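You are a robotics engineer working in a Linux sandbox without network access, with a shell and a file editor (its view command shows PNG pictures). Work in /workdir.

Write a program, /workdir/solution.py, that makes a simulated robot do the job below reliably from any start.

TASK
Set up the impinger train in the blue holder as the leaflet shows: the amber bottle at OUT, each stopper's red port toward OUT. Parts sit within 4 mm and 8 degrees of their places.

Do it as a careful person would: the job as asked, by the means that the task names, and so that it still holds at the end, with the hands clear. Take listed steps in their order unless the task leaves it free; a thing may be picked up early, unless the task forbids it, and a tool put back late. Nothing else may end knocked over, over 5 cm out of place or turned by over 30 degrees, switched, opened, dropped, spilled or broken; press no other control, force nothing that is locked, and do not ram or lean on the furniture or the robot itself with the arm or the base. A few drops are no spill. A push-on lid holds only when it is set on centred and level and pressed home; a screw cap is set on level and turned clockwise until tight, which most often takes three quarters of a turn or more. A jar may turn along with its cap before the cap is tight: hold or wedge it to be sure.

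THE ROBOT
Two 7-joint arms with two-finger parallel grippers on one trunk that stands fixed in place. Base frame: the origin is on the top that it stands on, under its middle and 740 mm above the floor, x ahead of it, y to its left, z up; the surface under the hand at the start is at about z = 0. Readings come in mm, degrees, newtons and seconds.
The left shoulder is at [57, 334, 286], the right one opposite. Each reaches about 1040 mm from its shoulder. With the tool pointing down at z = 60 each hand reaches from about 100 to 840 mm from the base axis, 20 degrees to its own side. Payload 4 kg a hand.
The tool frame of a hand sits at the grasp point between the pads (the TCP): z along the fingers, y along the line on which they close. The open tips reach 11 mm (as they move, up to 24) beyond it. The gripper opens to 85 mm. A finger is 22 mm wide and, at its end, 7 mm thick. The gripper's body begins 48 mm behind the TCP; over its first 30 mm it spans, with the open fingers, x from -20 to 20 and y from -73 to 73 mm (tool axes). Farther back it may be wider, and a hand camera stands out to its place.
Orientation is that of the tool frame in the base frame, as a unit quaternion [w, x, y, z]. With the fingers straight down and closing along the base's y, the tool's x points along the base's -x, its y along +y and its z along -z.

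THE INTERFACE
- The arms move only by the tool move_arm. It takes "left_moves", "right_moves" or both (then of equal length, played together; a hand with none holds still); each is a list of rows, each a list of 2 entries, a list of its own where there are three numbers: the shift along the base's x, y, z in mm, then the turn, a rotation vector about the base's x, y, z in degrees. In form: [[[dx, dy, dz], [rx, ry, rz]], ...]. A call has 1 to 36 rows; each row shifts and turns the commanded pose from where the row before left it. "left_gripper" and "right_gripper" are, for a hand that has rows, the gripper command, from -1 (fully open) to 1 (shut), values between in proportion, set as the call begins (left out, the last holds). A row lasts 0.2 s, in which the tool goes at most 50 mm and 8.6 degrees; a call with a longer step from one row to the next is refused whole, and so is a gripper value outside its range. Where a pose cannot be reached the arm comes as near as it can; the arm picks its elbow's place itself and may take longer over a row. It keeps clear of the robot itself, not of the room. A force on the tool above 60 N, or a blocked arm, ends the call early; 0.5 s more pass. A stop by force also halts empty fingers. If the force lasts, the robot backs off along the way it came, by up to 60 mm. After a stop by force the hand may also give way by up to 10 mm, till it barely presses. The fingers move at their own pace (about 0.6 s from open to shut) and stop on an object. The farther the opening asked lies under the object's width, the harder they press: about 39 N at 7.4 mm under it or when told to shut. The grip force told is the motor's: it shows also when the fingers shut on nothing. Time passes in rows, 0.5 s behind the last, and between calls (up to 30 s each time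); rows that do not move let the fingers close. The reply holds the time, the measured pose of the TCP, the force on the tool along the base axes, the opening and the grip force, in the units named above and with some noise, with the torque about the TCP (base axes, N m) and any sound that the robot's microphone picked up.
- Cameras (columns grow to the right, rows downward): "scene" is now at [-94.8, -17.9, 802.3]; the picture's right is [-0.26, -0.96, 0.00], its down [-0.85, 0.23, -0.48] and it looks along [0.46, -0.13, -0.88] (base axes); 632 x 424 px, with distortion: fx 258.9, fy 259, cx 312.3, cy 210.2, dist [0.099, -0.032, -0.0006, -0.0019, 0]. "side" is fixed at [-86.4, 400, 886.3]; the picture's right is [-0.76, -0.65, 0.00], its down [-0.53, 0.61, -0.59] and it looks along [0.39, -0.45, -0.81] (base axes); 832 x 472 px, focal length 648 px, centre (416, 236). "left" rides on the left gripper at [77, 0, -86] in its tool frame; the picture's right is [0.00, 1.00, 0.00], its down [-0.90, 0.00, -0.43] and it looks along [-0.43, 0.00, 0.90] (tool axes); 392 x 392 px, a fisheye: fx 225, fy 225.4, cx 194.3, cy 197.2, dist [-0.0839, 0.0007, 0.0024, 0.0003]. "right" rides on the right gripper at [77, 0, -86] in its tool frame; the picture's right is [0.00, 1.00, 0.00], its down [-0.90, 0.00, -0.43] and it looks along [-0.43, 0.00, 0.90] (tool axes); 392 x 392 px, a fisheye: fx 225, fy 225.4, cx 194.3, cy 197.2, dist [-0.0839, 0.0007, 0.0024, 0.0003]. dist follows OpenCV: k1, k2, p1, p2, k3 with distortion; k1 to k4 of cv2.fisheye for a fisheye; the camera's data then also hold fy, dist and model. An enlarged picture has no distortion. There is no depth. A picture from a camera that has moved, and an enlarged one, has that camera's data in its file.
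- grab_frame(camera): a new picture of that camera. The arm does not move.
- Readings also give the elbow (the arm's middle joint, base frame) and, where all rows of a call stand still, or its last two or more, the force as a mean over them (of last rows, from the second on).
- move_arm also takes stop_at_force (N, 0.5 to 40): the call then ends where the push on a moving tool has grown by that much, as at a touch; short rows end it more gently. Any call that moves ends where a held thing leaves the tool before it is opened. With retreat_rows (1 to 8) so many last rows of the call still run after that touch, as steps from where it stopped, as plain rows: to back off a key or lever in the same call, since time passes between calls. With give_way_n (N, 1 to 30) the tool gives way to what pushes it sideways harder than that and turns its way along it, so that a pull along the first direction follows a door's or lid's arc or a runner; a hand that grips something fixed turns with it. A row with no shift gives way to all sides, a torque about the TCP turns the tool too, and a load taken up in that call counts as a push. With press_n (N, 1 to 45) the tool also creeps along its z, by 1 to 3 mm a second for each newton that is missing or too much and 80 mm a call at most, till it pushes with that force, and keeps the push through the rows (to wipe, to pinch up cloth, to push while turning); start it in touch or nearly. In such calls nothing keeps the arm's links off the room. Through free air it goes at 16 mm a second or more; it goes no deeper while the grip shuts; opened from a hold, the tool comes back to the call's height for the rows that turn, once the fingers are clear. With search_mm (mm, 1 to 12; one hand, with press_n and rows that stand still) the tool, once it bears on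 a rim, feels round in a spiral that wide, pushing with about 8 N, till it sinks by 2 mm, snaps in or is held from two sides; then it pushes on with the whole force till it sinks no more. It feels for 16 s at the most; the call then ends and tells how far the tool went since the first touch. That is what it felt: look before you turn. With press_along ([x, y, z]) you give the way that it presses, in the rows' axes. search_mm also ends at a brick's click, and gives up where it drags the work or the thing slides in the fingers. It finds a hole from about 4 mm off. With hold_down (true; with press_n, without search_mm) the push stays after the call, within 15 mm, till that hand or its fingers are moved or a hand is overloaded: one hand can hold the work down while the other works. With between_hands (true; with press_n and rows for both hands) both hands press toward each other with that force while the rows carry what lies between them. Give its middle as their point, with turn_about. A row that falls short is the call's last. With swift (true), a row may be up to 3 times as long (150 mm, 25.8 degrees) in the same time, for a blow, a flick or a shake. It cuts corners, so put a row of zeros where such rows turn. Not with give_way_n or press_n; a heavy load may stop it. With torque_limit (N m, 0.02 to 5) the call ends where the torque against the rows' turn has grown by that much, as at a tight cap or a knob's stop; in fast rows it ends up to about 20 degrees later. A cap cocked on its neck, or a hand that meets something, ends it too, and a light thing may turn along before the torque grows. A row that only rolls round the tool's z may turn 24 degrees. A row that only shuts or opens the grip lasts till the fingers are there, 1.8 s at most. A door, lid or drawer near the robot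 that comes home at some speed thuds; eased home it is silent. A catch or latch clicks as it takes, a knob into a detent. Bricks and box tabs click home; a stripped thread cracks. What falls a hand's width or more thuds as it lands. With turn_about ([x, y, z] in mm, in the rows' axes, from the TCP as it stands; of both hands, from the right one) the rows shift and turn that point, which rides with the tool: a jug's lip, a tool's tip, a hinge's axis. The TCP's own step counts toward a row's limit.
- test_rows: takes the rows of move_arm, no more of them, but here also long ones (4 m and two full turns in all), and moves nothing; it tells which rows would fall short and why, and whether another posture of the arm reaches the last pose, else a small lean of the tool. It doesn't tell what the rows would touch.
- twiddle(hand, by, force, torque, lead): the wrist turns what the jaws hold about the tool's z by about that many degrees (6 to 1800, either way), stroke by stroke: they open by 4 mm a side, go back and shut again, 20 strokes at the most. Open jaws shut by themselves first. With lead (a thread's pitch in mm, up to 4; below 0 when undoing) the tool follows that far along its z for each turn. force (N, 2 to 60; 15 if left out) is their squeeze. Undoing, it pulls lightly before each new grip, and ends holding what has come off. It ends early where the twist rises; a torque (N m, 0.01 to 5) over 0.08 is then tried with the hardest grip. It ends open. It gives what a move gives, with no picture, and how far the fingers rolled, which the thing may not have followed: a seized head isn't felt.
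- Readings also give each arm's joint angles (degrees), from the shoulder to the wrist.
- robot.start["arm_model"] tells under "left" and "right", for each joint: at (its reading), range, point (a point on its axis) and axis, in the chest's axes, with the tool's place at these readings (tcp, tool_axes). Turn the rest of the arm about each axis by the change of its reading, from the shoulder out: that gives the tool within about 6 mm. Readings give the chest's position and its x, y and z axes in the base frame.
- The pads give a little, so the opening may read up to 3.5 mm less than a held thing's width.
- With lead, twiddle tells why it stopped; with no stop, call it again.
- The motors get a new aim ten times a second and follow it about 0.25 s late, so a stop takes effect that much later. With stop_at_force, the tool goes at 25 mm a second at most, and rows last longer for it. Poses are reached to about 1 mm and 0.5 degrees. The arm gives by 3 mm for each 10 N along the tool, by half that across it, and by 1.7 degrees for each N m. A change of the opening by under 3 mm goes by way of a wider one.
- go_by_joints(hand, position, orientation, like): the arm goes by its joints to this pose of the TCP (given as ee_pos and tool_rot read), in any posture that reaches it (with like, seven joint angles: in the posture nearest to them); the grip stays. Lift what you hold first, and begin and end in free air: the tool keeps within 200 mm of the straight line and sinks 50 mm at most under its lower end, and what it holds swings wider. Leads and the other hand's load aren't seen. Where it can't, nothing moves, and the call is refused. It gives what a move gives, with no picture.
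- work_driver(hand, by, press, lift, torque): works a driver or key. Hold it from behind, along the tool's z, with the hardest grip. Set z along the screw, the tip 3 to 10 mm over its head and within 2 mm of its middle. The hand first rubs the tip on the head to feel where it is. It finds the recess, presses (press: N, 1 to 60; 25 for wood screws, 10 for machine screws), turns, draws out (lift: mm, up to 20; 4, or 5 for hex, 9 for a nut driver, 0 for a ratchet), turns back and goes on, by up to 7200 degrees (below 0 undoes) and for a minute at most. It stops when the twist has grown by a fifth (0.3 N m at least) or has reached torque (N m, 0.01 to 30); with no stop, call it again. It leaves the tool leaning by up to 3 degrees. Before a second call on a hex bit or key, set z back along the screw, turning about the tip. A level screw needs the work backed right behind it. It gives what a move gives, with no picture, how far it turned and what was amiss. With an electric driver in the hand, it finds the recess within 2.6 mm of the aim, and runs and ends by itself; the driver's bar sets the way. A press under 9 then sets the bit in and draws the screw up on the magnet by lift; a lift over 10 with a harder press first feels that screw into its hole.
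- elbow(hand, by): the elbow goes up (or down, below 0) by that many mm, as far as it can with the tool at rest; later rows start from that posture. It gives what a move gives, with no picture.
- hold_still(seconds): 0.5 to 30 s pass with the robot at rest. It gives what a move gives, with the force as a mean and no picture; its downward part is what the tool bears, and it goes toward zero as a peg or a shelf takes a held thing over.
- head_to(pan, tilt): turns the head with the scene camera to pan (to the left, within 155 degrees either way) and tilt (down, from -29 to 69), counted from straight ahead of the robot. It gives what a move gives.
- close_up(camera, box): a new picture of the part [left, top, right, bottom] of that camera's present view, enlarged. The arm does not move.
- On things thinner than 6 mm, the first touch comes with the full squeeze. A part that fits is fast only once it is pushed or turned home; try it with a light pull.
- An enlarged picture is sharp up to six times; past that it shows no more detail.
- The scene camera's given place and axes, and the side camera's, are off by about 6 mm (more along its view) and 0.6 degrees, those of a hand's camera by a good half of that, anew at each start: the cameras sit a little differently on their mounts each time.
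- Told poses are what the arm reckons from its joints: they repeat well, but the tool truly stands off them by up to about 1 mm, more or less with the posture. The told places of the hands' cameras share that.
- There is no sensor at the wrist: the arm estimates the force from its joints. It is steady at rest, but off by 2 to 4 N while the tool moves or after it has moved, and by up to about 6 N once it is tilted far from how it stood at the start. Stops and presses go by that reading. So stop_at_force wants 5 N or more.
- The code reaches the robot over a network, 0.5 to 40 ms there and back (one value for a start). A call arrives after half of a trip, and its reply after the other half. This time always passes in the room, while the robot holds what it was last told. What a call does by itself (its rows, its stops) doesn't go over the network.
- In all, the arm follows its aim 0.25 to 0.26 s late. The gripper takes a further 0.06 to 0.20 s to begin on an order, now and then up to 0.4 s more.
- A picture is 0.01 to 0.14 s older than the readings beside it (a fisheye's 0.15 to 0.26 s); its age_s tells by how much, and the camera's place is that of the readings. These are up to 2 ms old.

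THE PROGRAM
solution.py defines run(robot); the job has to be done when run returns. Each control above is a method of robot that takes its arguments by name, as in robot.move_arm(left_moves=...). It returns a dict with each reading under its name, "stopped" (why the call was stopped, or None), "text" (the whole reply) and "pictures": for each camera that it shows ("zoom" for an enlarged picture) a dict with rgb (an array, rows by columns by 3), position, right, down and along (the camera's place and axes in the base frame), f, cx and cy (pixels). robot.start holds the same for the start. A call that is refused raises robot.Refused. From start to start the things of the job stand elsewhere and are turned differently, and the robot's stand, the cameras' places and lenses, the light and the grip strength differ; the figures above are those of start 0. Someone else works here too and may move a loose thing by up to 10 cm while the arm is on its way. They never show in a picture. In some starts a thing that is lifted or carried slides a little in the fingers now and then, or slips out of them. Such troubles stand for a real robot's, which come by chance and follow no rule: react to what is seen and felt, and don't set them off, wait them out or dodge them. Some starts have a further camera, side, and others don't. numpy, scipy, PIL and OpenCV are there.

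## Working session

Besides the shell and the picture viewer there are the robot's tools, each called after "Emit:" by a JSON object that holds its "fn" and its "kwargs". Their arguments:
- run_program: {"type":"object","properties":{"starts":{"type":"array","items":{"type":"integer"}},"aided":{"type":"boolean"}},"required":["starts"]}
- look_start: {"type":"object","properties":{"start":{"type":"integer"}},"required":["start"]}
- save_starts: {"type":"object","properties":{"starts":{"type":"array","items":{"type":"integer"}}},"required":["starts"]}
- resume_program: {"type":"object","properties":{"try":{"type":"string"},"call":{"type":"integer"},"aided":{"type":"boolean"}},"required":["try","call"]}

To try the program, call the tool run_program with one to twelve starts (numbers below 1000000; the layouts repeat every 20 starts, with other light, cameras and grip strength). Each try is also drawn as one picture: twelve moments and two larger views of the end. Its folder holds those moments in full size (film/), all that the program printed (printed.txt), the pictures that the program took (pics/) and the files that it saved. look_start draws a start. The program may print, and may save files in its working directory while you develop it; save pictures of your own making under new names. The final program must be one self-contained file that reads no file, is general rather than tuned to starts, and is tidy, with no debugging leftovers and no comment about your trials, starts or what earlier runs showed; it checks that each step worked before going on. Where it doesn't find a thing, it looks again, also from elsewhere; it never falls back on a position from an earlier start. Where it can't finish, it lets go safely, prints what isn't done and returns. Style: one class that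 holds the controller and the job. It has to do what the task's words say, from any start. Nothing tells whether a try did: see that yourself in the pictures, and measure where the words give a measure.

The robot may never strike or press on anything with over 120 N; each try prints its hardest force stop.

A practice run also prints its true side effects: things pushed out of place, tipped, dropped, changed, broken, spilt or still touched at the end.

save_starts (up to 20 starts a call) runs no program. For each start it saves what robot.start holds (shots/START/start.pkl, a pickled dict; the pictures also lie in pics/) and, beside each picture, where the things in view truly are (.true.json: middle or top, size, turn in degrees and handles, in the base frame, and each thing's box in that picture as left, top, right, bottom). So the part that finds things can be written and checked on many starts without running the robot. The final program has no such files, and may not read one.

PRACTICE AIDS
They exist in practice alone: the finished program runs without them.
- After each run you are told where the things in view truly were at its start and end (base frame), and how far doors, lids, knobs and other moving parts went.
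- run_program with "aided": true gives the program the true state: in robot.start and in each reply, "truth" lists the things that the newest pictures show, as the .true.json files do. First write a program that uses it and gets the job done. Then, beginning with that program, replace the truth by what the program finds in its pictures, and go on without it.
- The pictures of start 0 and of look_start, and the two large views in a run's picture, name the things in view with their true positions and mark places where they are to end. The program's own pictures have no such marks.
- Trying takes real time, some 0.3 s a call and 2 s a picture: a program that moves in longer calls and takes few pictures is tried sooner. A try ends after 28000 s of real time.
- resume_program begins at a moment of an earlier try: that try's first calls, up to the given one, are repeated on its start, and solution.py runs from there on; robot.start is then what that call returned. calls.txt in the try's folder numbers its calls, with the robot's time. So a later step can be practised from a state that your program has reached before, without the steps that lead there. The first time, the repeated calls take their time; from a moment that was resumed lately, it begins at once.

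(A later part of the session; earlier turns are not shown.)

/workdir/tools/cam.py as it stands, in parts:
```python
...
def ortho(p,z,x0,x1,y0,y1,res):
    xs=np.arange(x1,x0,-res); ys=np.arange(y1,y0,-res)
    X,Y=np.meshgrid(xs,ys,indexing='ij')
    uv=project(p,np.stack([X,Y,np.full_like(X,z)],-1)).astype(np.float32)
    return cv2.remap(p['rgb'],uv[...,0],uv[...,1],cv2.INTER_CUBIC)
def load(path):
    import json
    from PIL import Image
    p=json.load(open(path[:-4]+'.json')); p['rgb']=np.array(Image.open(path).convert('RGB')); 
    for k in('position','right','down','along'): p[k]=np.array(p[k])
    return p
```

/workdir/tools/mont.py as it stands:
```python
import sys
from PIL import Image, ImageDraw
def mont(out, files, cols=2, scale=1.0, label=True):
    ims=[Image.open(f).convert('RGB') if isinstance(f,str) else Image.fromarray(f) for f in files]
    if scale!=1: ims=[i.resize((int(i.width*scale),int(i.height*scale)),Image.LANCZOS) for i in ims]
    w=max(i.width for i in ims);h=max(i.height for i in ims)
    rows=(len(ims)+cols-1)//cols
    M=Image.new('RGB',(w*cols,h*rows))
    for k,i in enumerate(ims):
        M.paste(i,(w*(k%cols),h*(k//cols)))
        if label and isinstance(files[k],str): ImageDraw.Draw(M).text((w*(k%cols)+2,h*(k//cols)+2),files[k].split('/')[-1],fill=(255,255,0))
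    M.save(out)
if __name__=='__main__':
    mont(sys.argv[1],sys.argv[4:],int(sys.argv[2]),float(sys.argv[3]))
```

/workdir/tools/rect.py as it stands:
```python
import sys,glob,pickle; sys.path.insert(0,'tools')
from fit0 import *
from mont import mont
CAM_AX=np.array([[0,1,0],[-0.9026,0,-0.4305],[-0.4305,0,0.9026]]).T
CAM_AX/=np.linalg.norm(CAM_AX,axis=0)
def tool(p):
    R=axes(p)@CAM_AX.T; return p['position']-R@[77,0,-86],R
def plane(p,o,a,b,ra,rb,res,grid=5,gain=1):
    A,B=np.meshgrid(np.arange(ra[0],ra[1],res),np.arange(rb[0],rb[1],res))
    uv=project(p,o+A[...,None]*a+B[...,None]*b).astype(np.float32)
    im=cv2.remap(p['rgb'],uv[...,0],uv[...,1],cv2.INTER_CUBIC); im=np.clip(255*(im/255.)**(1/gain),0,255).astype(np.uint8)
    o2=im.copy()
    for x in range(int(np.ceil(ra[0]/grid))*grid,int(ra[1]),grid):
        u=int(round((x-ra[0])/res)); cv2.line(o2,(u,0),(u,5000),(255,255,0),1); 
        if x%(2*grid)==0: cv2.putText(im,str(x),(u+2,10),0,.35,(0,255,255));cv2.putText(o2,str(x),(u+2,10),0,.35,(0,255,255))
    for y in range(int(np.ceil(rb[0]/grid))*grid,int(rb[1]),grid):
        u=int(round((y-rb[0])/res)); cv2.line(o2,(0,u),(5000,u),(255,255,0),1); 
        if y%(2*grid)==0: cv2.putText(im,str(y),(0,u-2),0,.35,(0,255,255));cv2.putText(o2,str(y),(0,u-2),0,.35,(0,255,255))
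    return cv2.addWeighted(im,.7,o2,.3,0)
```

View /workdir/start0/pics/000_scene.png

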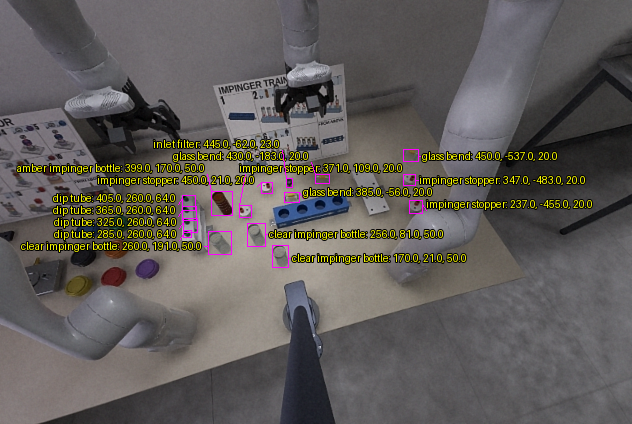

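View /workdir/start0/pics/000_side.png

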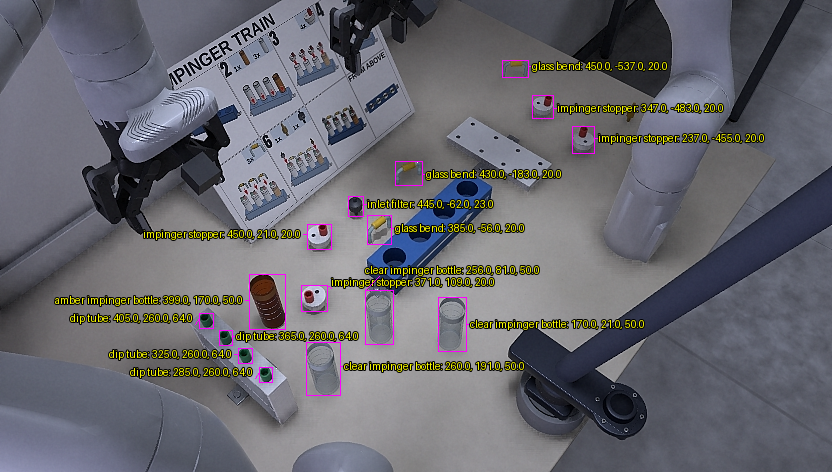

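```bash
cd /workdir; ls runs/002_start0/pics runs/003_start0/pics | head -80; ls runs/005_start0/pics | grep png | tr '\n' ' '; cat solution.py | sed -n 58,120p
```

```text
runs/002_start0/pics:
000_left.json
000_left.png
000_right.json
000_right.png
000_scene.json
000_scene.png
000_side.json
000_side.png
001_zoom.json
001_zoom.png
002_zoom.json
002_zoom.png
003_zoom.json
003_zoom.png
004_zoom.json
004_zoom.png
005_zoom.json
005_zoom.png
006_zoom.json
006_zoom.png

runs/003_start0/pics:
000_left.json
000_left.png
000_right.json
000_right.png
000_scene.json
000_scene.png
000_side.json
000_side.png
002_zoom.json
002_zoom.png
003_zoom.json
003_zoom.png
004_zoom.json
004_zoom.png
005_zoom.json
005_zoom.png
006_zoom.json
006_zoom.png
007_zoom.json
007_zoom.png
008_zoom.json
008_zoom.png
000_left.png 000_right.png 000_scene.png 000_side.png 003_zoom.png 006_zoom.png 008_zoom.png 011_zoom.png 013_zoom.png 015_zoom.png 017_zoom.png 020_zoom.png 022_zoom.png 024_zoom.png 027_zoom.png 029_zoom.png 034_zoom.png 037_zoom.png 039_zoom.png 041_zoom.png 043_zoom.png 046_zoom.png 048_zoom.png 050_zoom.png 052_zoom.png 055_zoom.png 057_zoom.png 059_zoom.png 069_zoom.png 072_zoom.png 076_zoom.png 078_zoom.png 081_zoom.png 090_zoom.png 096_zoom.png 098_zoom.png 102_zoom.png 104_zoom.png 106_zoom.png 115_zoom.png 121_zoom.png 123_zoom.png 127_zoom.png 129_zoom.png 131_zoom.png 140_zoom.png 145_zoom.png 148_zoom.png 151_zoom.png 153_zoom.png 156_zoom.png 164_zoom.png 170_zoom.png 172_zoom.png 175_zoom.png 176_zoom.png 180_zoom.png 181_zoom.png 182_zoom.png 184_zoom.png 186_zoom.png         print({n:(len(v),round(np.mean(v),2)) for n,v in d.items()})
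def g(w): return 1-2*w/85
BASE={'left':np.array([60,330.]),'right':np.array([60,-330.])}
def wrap(a): return (a+180)%360-180
def travel(e,h,p1,yaw1):
    p0,R0=e.pose(h); p1=np.array(p1,float)
    yaw0=np.degrees(np.arctan2(-R0[1,0],-R0[0,0]))
    def cyl(p): d=p[:2]-BASE[h]; return np.array([np.hypot(*d),np.degrees(np.arctan2(d[1],d[0])),p[2]])
    a,b=cyl(p0),cyl(p1); r0=wrap(yaw0-a[1]-180); r1=wrap(yaw1-b[1]-180)
    q7=e.last[h+'_joint angles'][6]*(1 if h=='right' else -1)
    if abs(r0-q7)>180: r0+=360*np.sign(q7-r0)
    dy=r1-r0+b[1]-a[1]
    n=int(max(abs(dy)/20,np.hypot(np.linalg.norm((b-a)[[0,2]]),np.radians(b[1]-a[1])*max(a[0],b[0]))/45))+1
    n=max(n,int(abs(dy)/8.4)+1)
    P=[np.r_[BASE[h]+c[0]*np.array([np.cos(np.radians(c[1])),np.sin(np.radians(c[1]))]),c[2]] for c in np.linspace(a,b,n+1)]
    rows=[[list(P[i+1]-P[i]),[0,0,dy/n]] for i in range(n)]+[[[0,0,0],[0,0,0]]]
    for i in range(0,len(rows),36):
        r=e.call('move_arm',**{h+'_moves':rows[i:i+36]})
    print(h,'t',r['t'],r['stopped'],'err',np.round(e.pose(h)[0]-p1,1),'rho',round(r0),round(r1),'q',r[h+'_joint angles'],r[h+'_elbow'])
def run(robot):
    e=E(robot); tags=[]
    def zoom(tag,*a):
        r=e.zoom(*a); p=list(r['pictures'].values())[0]; tags.append((tag,a[0],p,{k:v for k,v in e.last.items() if k not in('pictures','text')}))
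    T=[t['centre'] for t in robot.start['truth'] if t['name']=='dip tube']
    H=np.r_[np.mean(T,0)[:2]-[30,370],42]
    for h,s in(('left',1),('right',-1)):
        e.go(h,e.pose(h)[0]*[1,1,0]+[0,0,400])
    for h,s in sorted((('left',1),('right',-1)),key=lambda a:-e.pose(a[0])[0][1]*a[1]):
        p,R=e.pose(h); tgt=np.array([300,s*620,420]); az=np.degrees(np.arctan2(s*290,240))
        try:
            r=e.call('go_by_joints',hand=h,position=list(tgt),orientation=list(np.roll(Rot.from_matrix(down(az+180-s*90)).as_quat(),1)),like=[-s*az,10,0,80,0,90,90])
            print(r['text'][:200],r[h+'_joint angles'])
        except robot.Refused as x: print('refused',x)
    for h in BASE:
        p,R=e.pose(h)
        for s in(-1,1): zoom('pad85',h,p+R@[0,s*45,-8],28)
        for w in(40,0):
            e.go(h,grip=g(w),settle=4); zoom(f'pad{w}',h,p+R[:,2]*5,w/2+22)
        e.go(h,grip=-1,settle=2)
    pan=np.degrees(np.arctan2(H[1],H[0]+90))
    e.call('head_to',pan=float(pan),tilt=64)
    e.lens['scene']=e.call('grab_frame',camera='scene')['pictures']['scene']; tags.append(('head','scene',e.lens['scene'],{}))
    for x in(170,450):
        for dy in(-330,0,330): zoom('tile','scene',np.array([x,H[1]+dy,20]),185)
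    park={h:e.pose(h) for h in BASE}
    for h,s in(('left',1),('right',-1)):
        pts=[(x,H[1]+dy) for dy,x in((330*s,170),(330*s,430),(0,430),(0,170),(-330*s,170),(-330*s,430)) if (H[1]+dy)*s>-60]
        for x,y in pts:
            d=np.array([x,y])-BASE[h]; az=np.degrees(np.arctan2(d[1],d[0])); r=np.clip(np.hypot(*d)-77,200,500)
            travel(e,h,np.r_[BASE[h]+d/np.hypot(*d)*r,400],az+180)
            zoom('survey',h,np.array([x,y,20]),215)
        if np.linalg.norm(H[:2]-BASE[h])<560:
            d=H[:2]-BASE[h]; az=np.degrees(np.arctan2(d[1],d[0]))
            for yaw in(180,90*s):
                travel(e,h,np.r_[H[:2]+down(yaw)[:2,0]*-60,250],yaw); zoom('holder',h,H,135)
        travel(e,h,park[h][0],np.degrees(np.arctan2(s*290,240))+180)
    pickle.dump(tags,open('tags.pkl','wb'))
    e.save()
```

```bash
cd /workdir; python tools/mont.py tmp/a.png 2 1 runs/002_start0/pics/00[1-6]_zoom.png; python tools/mont.py tmp/b.png 4 1 runs/005_start0/pics/{078,081,104,106,129,131,153,156,172,176,182,186}_zoom.png
```

```text
(no output)
```

View /workdir/tmp/a.png

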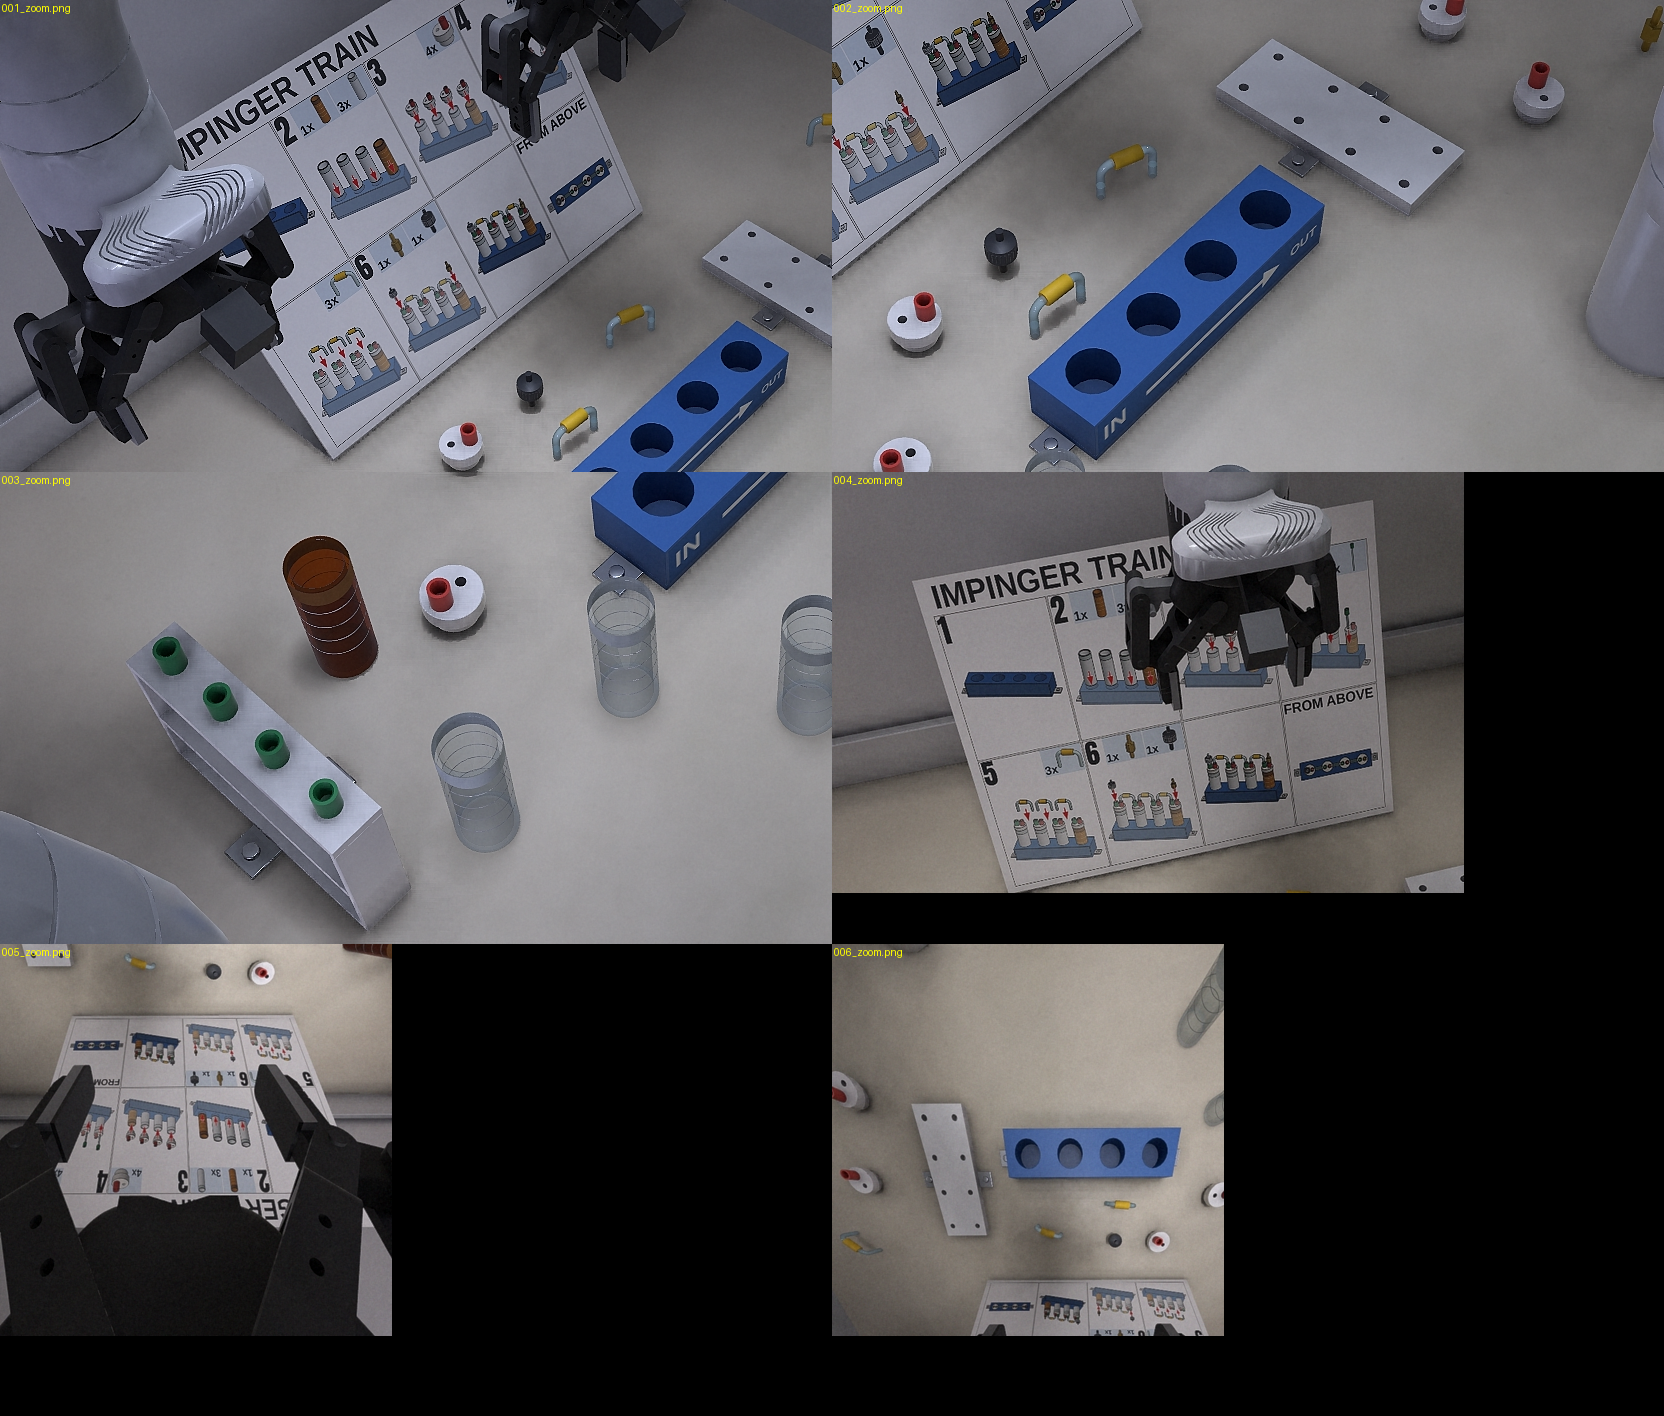

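View /workdir/tmp/b.png

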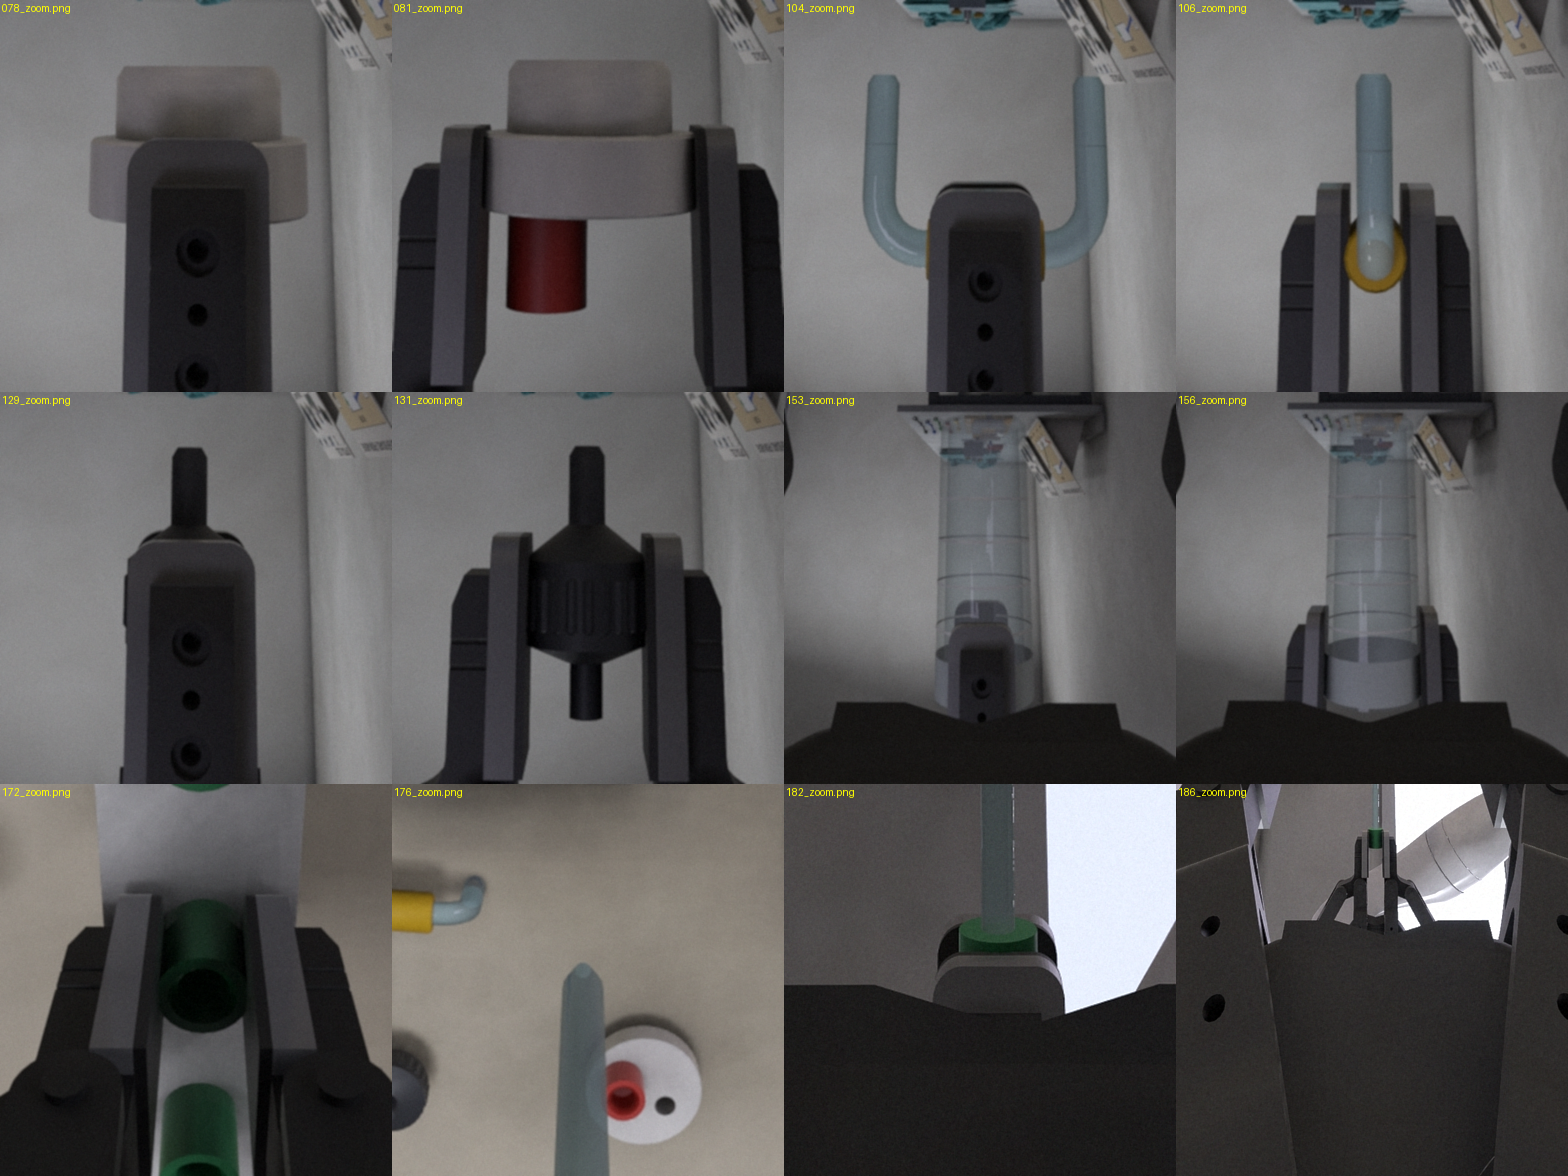

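```bash
cd /workdir; cat > tools/meas.py <<'EOF'
import sys; sys.path.insert(0,'tools')
from rect import *
L=pickle.load(open('runs/005_start0/log.pkl','rb'))
print(open('runs/005_start0/calls.txt').read()[-0:][:0])
last=None
ims=[]
calls=open('runs/005_start0/calls.txt').read().splitlines()
print(len(L),len(calls),calls[77][:150], L[77][0])
for i,(n,k,r,t) in enumerate(L):
    if 'left_ee_pos' in r: last=r
    if n=='close_up' and i+1 in(78,81,104,106,129,131,153,156,180,181,182,184):
        p=load(f'runs/005_start0/pics/{i+1:03d}_zoom.png'); h='right' if k['camera']=='left' else 'left'
        T=np.array(last[h+'_ee_pos']); 
        print(i+1,k['camera'],T,last[h+'_tool_rot'],last[h+'_width'],p['position'],p['along'],p['f'],np.linalg.norm(T-p['position']))
EOF
python tools/meas.py; ls runs/005_start0 runs/006_start0
```

```text
159 159 78 95.0 s move_arm move_arm
106 right [330.5 250.4 350.2] [0.272, 0.653, 0.652, -0.272] 85.1 [329.6 114.1 281.7] [ 9.000e-04 -9.405e-01 -3.399e-01] 937.1 152.54753357560392
129 left [ 330.5 -110.4  344.1] [-0.002, 0.001, 1.0, 0.001] 36.0 [329.1 113.4 280.6] [-0.0022 -0.942  -0.3356] 1055.0 232.63845339926073
131 left [ 330.6 -110.5  343.9] [0.002, 0.704, 0.71, -0.002] 36.0 [329.4 113.3 281.1] [-0.0018 -0.942  -0.3357] 1060.4 232.4472413258544
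153 right [ 3.303e+02 -2.000e-01  3.706e+02] [0.0, -0.002, 1.0, 0.0] 14.1 [330.3 114.6 281.7] [-0.003  -0.9405 -0.3397] 503.0 145.1972795888408
156 right [329.4 199.9 369.9] [-0.002, 0.003, 1.0, -0.002] 14.1 [329.9 114.5 281.4] [-0.0023 -0.9409 -0.3386] 501.5 122.98642201478991
runs/005_start0:
calls.txt
film
film.png
log.pkl
pics
printed.txt
solution.py

runs/006_start0:
calls.txt
film
film.png
log.pkl
pics
printed.txt
solution.py
tags.pkl
```

```bash
cd /workdir; cat > tools/meas.py <<'EOF'
import sys; sys.path.insert(0,'tools')
from rect import *
np.set_printoptions(suppress=True,linewidth=200,precision=2)
ims=[]
for i in(78,81,104,106,129,131,153,156):
    p=load(f'runs/005_start0/pics/{i:03d}_zoom.png')
    o=np.array([330.4,-110.4,340])
    print(i,p['position'],p['along'],p['f'],p['cx'],p['cy'])
    big=i>150
    ims.append(plane(p,o,np.array([1.,0,0]),np.array([0,0,-1.]),(-28,28) if not big else (-56,56),(-12,52) if not big else (-14,114),.125 if not big else .25,5,1.5))
mont('tmp/a.png',ims,4)
EOF
python tools/meas.py; grep -n "right" runs/005_start0/printed.txt | sed -n 20,60p | cut -c1-150
```

```text
78 [330.8 113.1 282. ] [-0.   -0.94 -0.34] 1133.0 194.4 -332.9
81 [331.1 112.9 281.6] [-0.   -0.94 -0.34] 1128.9 197.9 -333.8
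104 [329.6 114.  281.8] [ 0.   -0.94 -0.34] 937.1 194.0 -250.2
106 [329.6 114.1 281.7] [ 0.   -0.94 -0.34] 937.1 193.7 -249.1
129 [329.1 113.4 280.6] [-0.   -0.94 -0.34] 1055.0 187.9 -301.5
131 [329.4 113.3 281.1] [-0.   -0.94 -0.34] 1060.4 189.5 -301.7
153 [330.3 114.6 281.7] [-0.   -0.94 -0.34] 503.0 193.1 -73.9
156 [329.9 114.5 281.4] [-0.   -0.94 -0.34] 501.5 192.4 -74.0
38:right t 72.7 err [-0.4  0.5 -0.8] [ 0.1  0.  -0.1] q [17.4, 7.4, -24.6, 98.3, 3.1, 75.0, 137.3] F [-1.2, -0.8, 0.4] w 38.1 33.8
40:right t 77.9 err [ 0.3  0.2 -0.2] [-0.3 -0.   0.5] q [24.1, 7.0, -17.1, 98.3, 2.3, 75.2, 48.7] F [-1.5, -2.2, 0.0] w 38.1 34.7
42:right t 82.8 err [-0.2 -0.6 -0.7] [ 0.2  0.4 -0. ] q [-14.0, 6.4, 16.0, 111.3, -2.0, 63.0, 120.8] F [-1.2, -0.9, -0.1] w 38.1 34.2
43:right t 84.7 err [-0.2  0.2  0.6] [-0.1 -0.1 -0.5] q [-20.6, 30.7, 10.2, 128.7, -13.9, 21.9, 131.9] F [-1.1, -1.6, 1.3] w 38.1 34.0
44:right t 86.2 err [-0.2  0.5  0.1] [-0.1 -0.1  0. ] q [-21.4, 32.4, 9.1, 129.1, -14.4, 19.7, 132.2] F [-2.3, -1.6, 1.6] w 38.1 34.5
45:right t 88.1 err [0. 0. 0.] [0. 0. 0.] q [-21.4, 32.4, 9.1, 129.1, -14.4, 19.7, 132.2] F [-3.0, -1.4, 0.6] w 58.4 0.1
46:right t 90.0 err [-0.2 -0.3  0.1] [0. 0. 0.] q [-12.2, 6.2, 17.9, 111.4, -2.1, 62.9, 120.6] F [-0.9, -2.4, 0.3] w 58.4 0.1
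48:right t 93.3 err [-0.1  0.5 -0.1] [0.4 0.  0.3] q [20.9, 15.5, -0.5, 99.4, -0.2, 65.0, 49.1] F [-1.5, -0.6, 0.1] w 32.3 0.1
49:right t 95.0 err [ 0.1 -0.5 -0.5] [-0.3 -0.2 -0. ] q [22.1, 31.4, 0.9, 114.3, -1.0, 34.0, 49.8] F [-1.9, -2.3, 0.6] w 32.3 0.0
50:right t 96.3 err [-0.7  0.2  0.1] [0. 0. 0.] q [22.0, 35.2, 0.7, 115.5, -0.9, 29.0, 49.7] F [-2.0, -1.5, 1.0] w 32.3 0.0
51:right t 98.2 err [0.5 0.  0.2] [0. 0. 0.] q [22.0, 35.2, 0.7, 115.4, -0.9, 29.1, 49.7] F [-1.6, -1.7, 1.2] w 12.5 29.5
52:right t 100.1 err [-0.4 -0.3 -0.2] [ 0.1 -0.1 -0. ] q [21.1, 15.3, -0.4, 99.6, 0.0, 64.8, 48.8] F [-0.8, -2.4, -0.4] w 12.0 29.3
53:right t 103.7 err [ 0.3  0.1 -1.4] [-0.3 -0.1 -0. ] q [20.2, 6.9, -21.4, 96.5, 2.8, 77.3, 137.9] F [-1.2, -3.3, 0.1] w 12.0 29.2
55:right t 108.9 err [0.2 0.5 0.3] [ 0.1 -0.1  0.2] q [25.7, 6.3, -14.8, 96.8, 1.6, 77.0, 49.4] F [-1.0, -2.2, 1.0] w 12.0 29.4
57:right t 112.6 err [-0.2 -1.6  0. ] [-0.1  0.2 -0.4] q [19.5, 15.7, -2.3, 99.1, 0.8, 65.5, 47.5] F [-0.4, 1.1, 0.3] w 12.0 29.6
58:right t 114.3 err [-0.6  0.6  0.5] [ 0.  -0.3  0. ] q [19.9, 34.0, -2.4, 114.8, 2.7, 31.1, 45.5] F [-1.4, -2.8, 0.0] w 12.0 29.7
59:right t 115.8 err [0.7 0.7 0.5] [0. 0. 0.] q [19.9, 35.4, -2.4, 115.0, 2.8, 29.6, 45.5] F [-0.6, -2.0, 0.6] w 12.0 29.5
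60:right t 117.5 err [0. 0. 0.] [0. 0. 0.] q [19.9, 35.4, -2.4, 115.0, 2.8, 29.6, 45.5] F [-1.0, -1.5, -0.1] w 31.7 0.0
61:right t 119.4 err [ 0.3 -0.3 -0.2] [ 0.2 -0.   0. ] q [17.7, 15.7, -4.8, 99.2, 1.4, 65.0, 46.8] F [-1.6, -1.7, 1.6] w 31.7 0.0
63:right t 121.9 err [-0.1  0.6 -0.2] [-0.2 -0.  -0.2] q [28.8, 25.0, -9.0, 85.5, 4.1, 69.9, 51.4] F [-0.8, -1.9, 1.4] w 42.9 0.1
64:right t 123.6 err [-0.4 -0.3 -0.3] [0.  0.  0.5] q [29.5, 38.9, -7.9, 100.1, 7.6, 41.6, 48.9] F [-0.7, -1.1, -0.1] w 42.9 0.1
65:right t 124.9 err [ 0.2 -0.5  0. ] [0. 0. 0.] q [29.8, 42.1, -7.4, 101.1, 8.3, 37.4, 48.3] F [-0.8, -2.2, 0.6] w 42.9 0.1
66:right t 126.8 err [0.  0.  0.1] [0. 0. 0.] q [29.8, 42.0, -7.4, 101.1, 8.3, 37.4, 48.3] F [-0.9, -2.5, 0.4] w 22.4 30.5
67:right t 128.8 err [0.4 0.4 0.2] [-0.  -0.  -0.2] q [28.5, 25.0, -9.4, 85.5, 4.3, 69.9, 51.7] F [-2.1, -1.3, 1.1] w 22.4 30.7
68:right t 131.9 err [-0.5  0.7  0.3] [-0.2 -0.1 -0.3] q [14.4, 7.5, -28.4, 97.6, 3.9, 75.9, 136.1] F [-2.4, -1.2, 0.6] w 22.4 29.9
70:right t 137.1 err [ 0.3 -0.5 -0.1] [-0.2 -0.2  0.3] q [21.1, 7.0, -20.5, 97.8, 2.7, 75.8, 48.2] F [-1.2, -2.3, 0.9] w 22.4 30.4
72:right t 140.8 err [-0.4  0.5 -0.9] [ 0.1  0.1 -0.1] q [23.8, 25.7, -16.5, 85.5, 7.4, 69.9, 48.6] F [-0.8, -2.9, 0.4] w 22.4 29.9
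73:right t 142.5 err [ 0.1 -0.6 -0.3] [0. 0. 0.] q [26.1, 41.6, -13.0, 100.7, 13.4, 39.3, 43.6] F [-2.9, -2.0, 2.3] w 22.4 29.8
74:right t 144.0 err [-0.2  0.3  0.7] [0. 0. 0.] q [26.4, 42.6, -12.6, 100.8, 13.7, 38.2, 43.2] F [-2.2, -1.5, 0.0] w 22.4 30.0
75:right t 145.9 err [ 1.  -0.1  0. ] [0. 0. 0.] q [26.3, 42.6, -12.7, 100.7, 13.7, 38.3, 43.4] F [-1.9, -1.0, -0.2] w 43.2 0.1
76:right t 147.8 err [-0.5  0.2  0.3] [0. 0. 0.] q [22.9, 25.7, -17.9, 85.4, 8.0, 70.1, 48.0] F [-0.8, 0.0, -0.8] w 43.2 0.0
78:right t 151.1 err [-0.1 -0.5 -0.3] [ 0.1 -0.1  0.3] q [49.7, 13.7, -28.0, 103.8, 7.2, 64.1, 10.1] F [-2.2, -2.1, -0.5] w 56.0 0.1
79:right t 152.6 err [-0.1 -0.3 -0.4] [-0.1  0.1 -0.2] q [55.2, 25.0, -22.9, 116.1, 14.4, 41.6, 3.3] F [-1.2, -0.7, 1.6] w 56.0 0.1
80:right t 153.9 err [ 0.3 -0.3  0.6] [ 0.  -0.2  0.2] q [56.8, 28.4, -21.0, 118.0, 16.8, 36.3, 1.1] F [-1.1, -2.0, -0.3] w 56.0 0.0
81:right t 155.9 err [0.1 0.5 0.2] [0. 0. 0.] q [56.8, 28.4, -21.0, 117.9, 16.8, 36.4, 1.1] F [-1.6, -2.0, 0.0] w 36.0 37.9
82:right t 157.4 err [-0.3  0.9 -0.1] [ 0.2  0.2 -0.2] q [50.4, 13.8, -27.2, 103.6, 7.0, 64.2, 10.3] F [0.6, -1.1, -0.4] w 36.0 37.9
83:right t 160.5 err [ 0.7 -0.3 -0.8] [0.1 0.2 0. ] q [15.5, 6.6, -26.1, 93.3, 2.7, 80.9, 138.0] F [-1.0, -1.7, -0.4] w 36.0 38.0
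85:right t 165.8 err [ 0.1 -0.1 -0.2] [-0.3 -0.   0.5] q [21.8, 6.3, -19.4, 93.4, 2.4, 80.9, 49.0] F [-1.3, -1.6, -0.1] w 36.0 38.1
87:right t 169.8 err [-0.5  0.1 -0.3] [ 0.2 -0.1  0.4] q [46.9, 14.2, -31.7, 103.8, 8.3, 64.1, 9.0] F [-1.1, -0.6, -0.2] w 36.0 37.7
88:right t 171.3 err [-0.3 -0.3  0.4] [-0.2 -0.2 -0. ] q [54.4, 27.6, -24.3, 117.5, 18.1, 38.3, -0.2] F [-1.0, -0.8, -0.1] w 36.0 38.6
89:right t 172.9 err [ 0.7 -0.2  0.7] [-0.1  0.1 -0. ] q [55.0, 28.8, -23.6, 117.9, 19.0, 36.8, -0.9] F [-0.7, -2.3, 2.3] w 36.0 38.3
```

View /workdir/tmp/a.png

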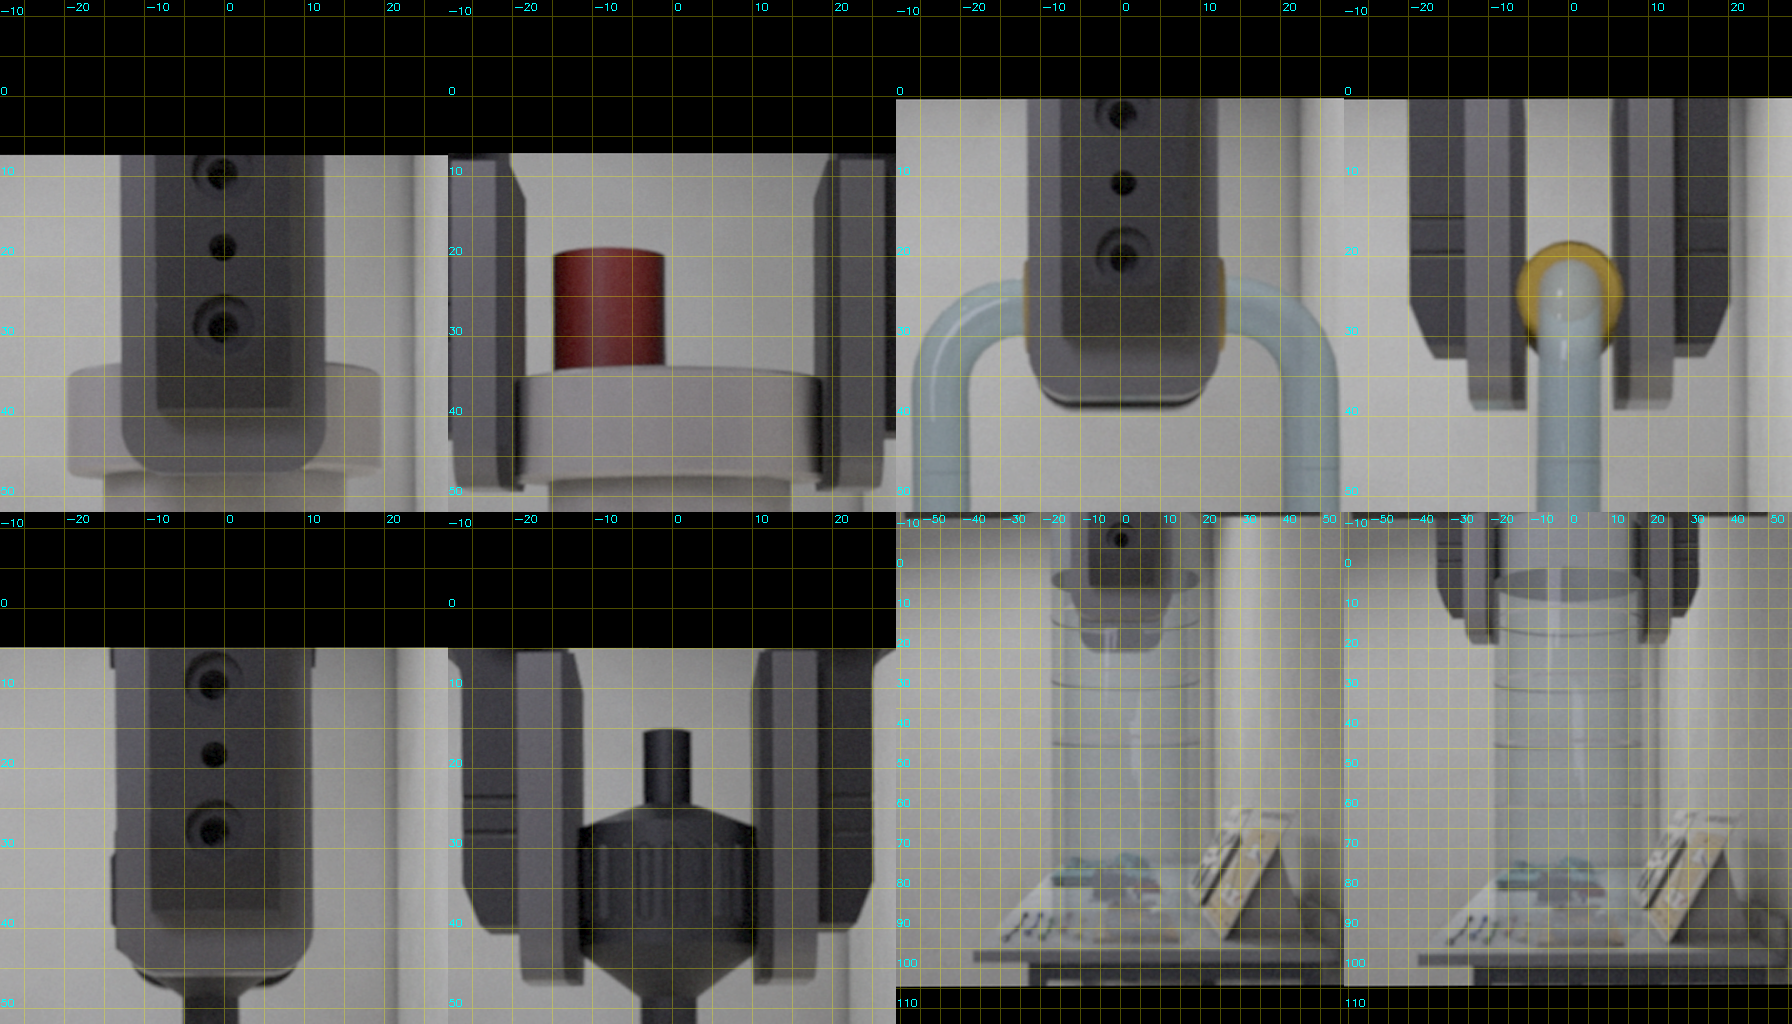

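```bash
cd /workdir; cat > tools/meas.py <<'EOF'
import sys; sys.path.insert(0,'tools')
from rect import *
np.set_printoptions(suppress=True,linewidth=200,precision=2)
ims=[]
for i,z in((81,340-61),(104,340-60),(131,340-64)):
    p=load(f'runs/005_start0/pics/{i:03d}_zoom.png')
    o=np.array([330.4,-110.4,z])
    ims.append(plane(p,o,np.array([1.,0,0]),np.array([0,0,-1.]),(-30,30),(-52,6),.1,5,1.6))
mont('tmp/a.png',ims,3)
EOF
python tools/meas.py
```

```text
(no output)
```

View /workdir/tmp/a.png

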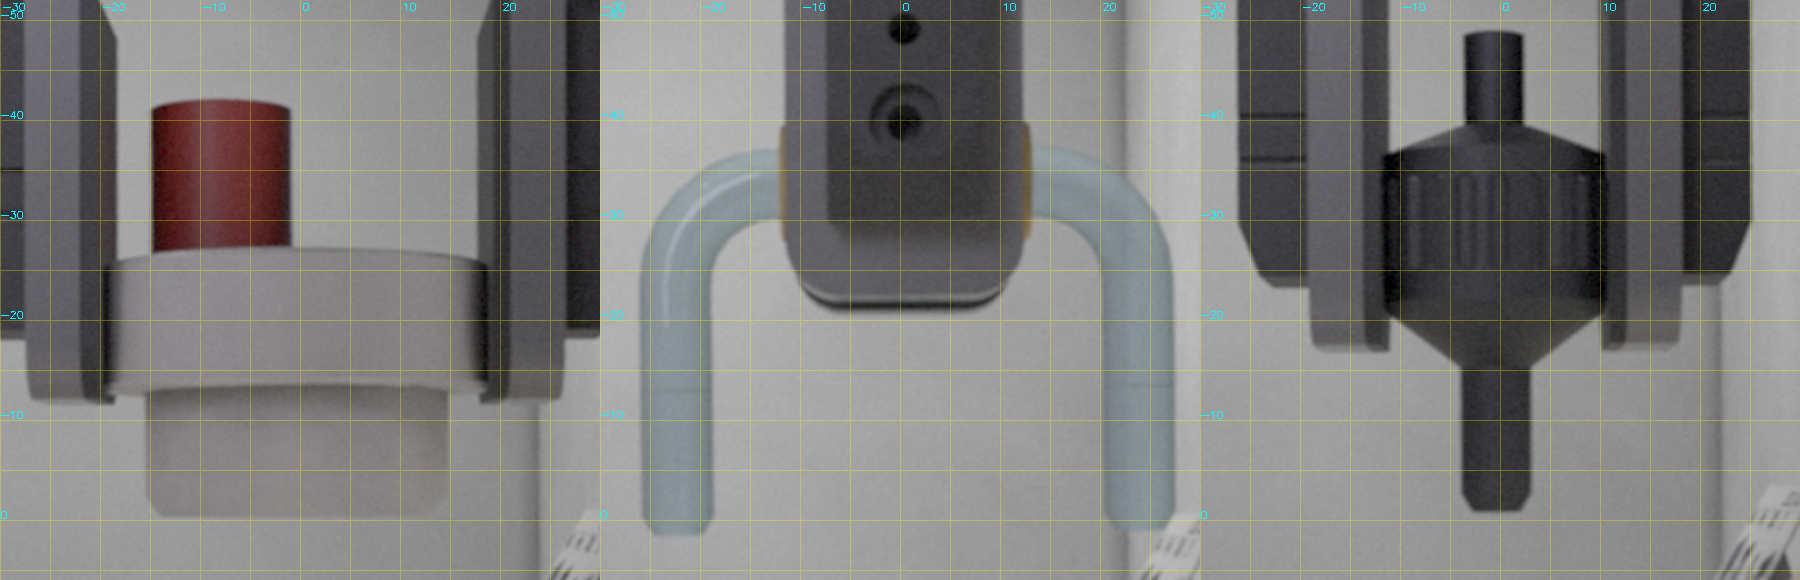

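```bash
cd /workdir; cat > tools/lay.py <<'EOF'
import pickle,glob,json,numpy as np
B={'L':np.array([57,334]),'R':np.array([57,-334])}
for s in range(20):
    seen={}
    for f in glob.glob(f'shots/{s}/pics/*.true.json'):
        d=json.load(open(f)); d=d['things'] if isinstance(d,dict) and 'things' in d else d
        for t in d: seen[(t['name'],tuple(t['centre']))]=t
    T=[k[1] for k in seen if k[0]=='dip tube']; H=np.mean(T,0)[:2]-[30,370]
    holes=[H+[0,62*(1.5-i)] for i in range(4)]
    S=pickle.load(open(f'shots/{s}/start.pkl','rb'))
    out=f"{s:2d} H={H.astype(int)} n={len(T)} R:{[int(np.hypot(*(h-B['R']))) for h in holes]} L:{[int(np.hypot(*(h-B['L']))) for h in holes]} "
    odd=[]
    for (n,c),t in seen.items():
        r={k:np.hypot(*(np.array(c[:2])-b)) for k,b in B.items()}
        if not any(245<v<680 for v in r.values()): odd.append(f"{n.split()[-1][:4]}({int(r['L'])},{int(r['R'])})")
    print(out,' '.join(odd))
print(S['arm_model']['right'])
EOF
python tools/lay.py
```

```text
 0 H=[ 315 -110] n=4 R:[408, 362, 322, 289] L:[435, 486, 540, 595]  stop(809,216)
 1 H=[ 315 -310] n=4 R:[283, 263, 258, 267] L:[608, 665, 722, 780]  stop(881,231) filt(719,210)
 2 H=[315  90] n=4 R:[577, 523, 470, 419] L:[298, 334, 377, 424]  bott(176,744) bend(693,135)
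 3 H=[ 315 -410] n=4 R:[258, 261, 279, 308] L:[700, 758, 816, 875]  bott(696,102)
 4 H=[315  90] n=4 R:[577, 523, 470, 419] L:[298, 334, 377, 424]  bott(96,688) bott(213,686)
 5 H=[ 315 -210] n=4 R:[337, 300, 274, 259] L:[519, 574, 630, 687]  stop(776,121) bend(692,102)
 6 H=[ 315 -110] n=4 R:[408, 362, 322, 289] L:[435, 486, 540, 595]  stop(793,182)
 7 H=[ 315 -110] n=4 R:[408, 362, 322, 289] L:[435, 486, 540, 595]  stop(816,210) bend(735,112)
 8 H=[265  40] n=4 R:[511, 455, 401, 349] L:[289, 335, 385, 439]  tube(193,764) tube(230,775) stop(752,176) bend(688,135)
 9 H=[315  90] n=4 R:[577, 523, 470, 419] L:[298, 334, 377, 424]  
10 H=[ 315 -110] n=4 R:[408, 362, 322, 289] L:[435, 486, 540, 595]  stop(796,170)
11 H=[315 -10] n=4 R:[490, 438, 390, 346] L:[359, 405, 455, 507]  tube(229,730)
12 H=[315  90] n=4 R:[577, 523, 470, 419] L:[298, 334, 377, 424]  bott(194,705)
13 H=[ 315 -110] n=4 R:[408, 362, 322, 289] L:[435, 486, 540, 595]  
14 H=[265 -60] n=4 R:[421, 369, 319, 275] L:[365, 418, 473, 529]  stop(844,232) bend(724,128)
15 H=[315 -10] n=4 R:[490, 438, 390, 346] L:[359, 405, 455, 507]  tube(229,730) stop(780,179) stop(723,218)
16 H=[ 315 -110] n=4 R:[408, 362, 322, 289] L:[435, 486, 540, 595]  
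17 H=[315 -60] n=4 R:[448, 399, 354, 315] L:[396, 445, 497, 551]  tube(229,683) stop(729,144)
18 H=[265 -60] n=4 R:[421, 369, 319, 275] L:[365, 418, 473, 529]  stop(771,227)
19 H=[315 -10] n=4 R:[490, 438, 390, 346] L:[359, 405, 455, 507]  tube(229,730)
{'at': [-23.36, 32.12, -62.7, 82.36, 28.5, 82.5, 140.74], 'range': [[-175.0, 175.0], [-126.0, 126.0], [-175.0, 175.0], [2.0, 145.0], [-175.0, 175.0], [-117.0, 117.0], [-175.0, 175.0]], 'point': [[60.0, -330.0, -128.3], [57.9, -334.9, 0.0], [158.0, -385.1, 178.2], [257.5, -424.9, 359.4], [414.2, -289.5, 335.5], [495.4, -222.9, 321.8], [495.6, -222.7, 154.4]], 'axis': [[0.0, 0.0, 1.0], [0.3966, 0.918, 0.0], [-0.4881, 0.2108, -0.847], [-0.509, 0.7196, 0.4724], [-0.7676, -0.6277, 0.1291], [-0.6331, 0.7741, -0.0008], [-0.0017, -0.0003, 1.0]], 'slides': [False, False, False, False, False, False, False], 'tcp': [495.8, -222.6, 12.3], 'tool_axes': [[-1.0, -0.0003, -0.0017], [-0.0003, 1.0, 0.0003], [0.0017, 0.0003, -1.0]]}
```

```bash
cd /workdir; cat > tools/v1.py <<'EOF'
import sys; sys.path.insert(0,'tools')
from rect import *
ims=[]
for s in range(20):
    S=pickle.load(open(f'shots/{s}/start.pkl','rb')); p=S['pictures']['scene']
    im=ortho(p,0,-50,780,-900,750,4); im=cv2.putText(im.copy(),str(s),(3,20),0,.7,(255,255,0),2); ims.append(im)
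mont('tmp/a.png',ims,4)
EOF
python tools/v1.py
```

```text
(no output)
```

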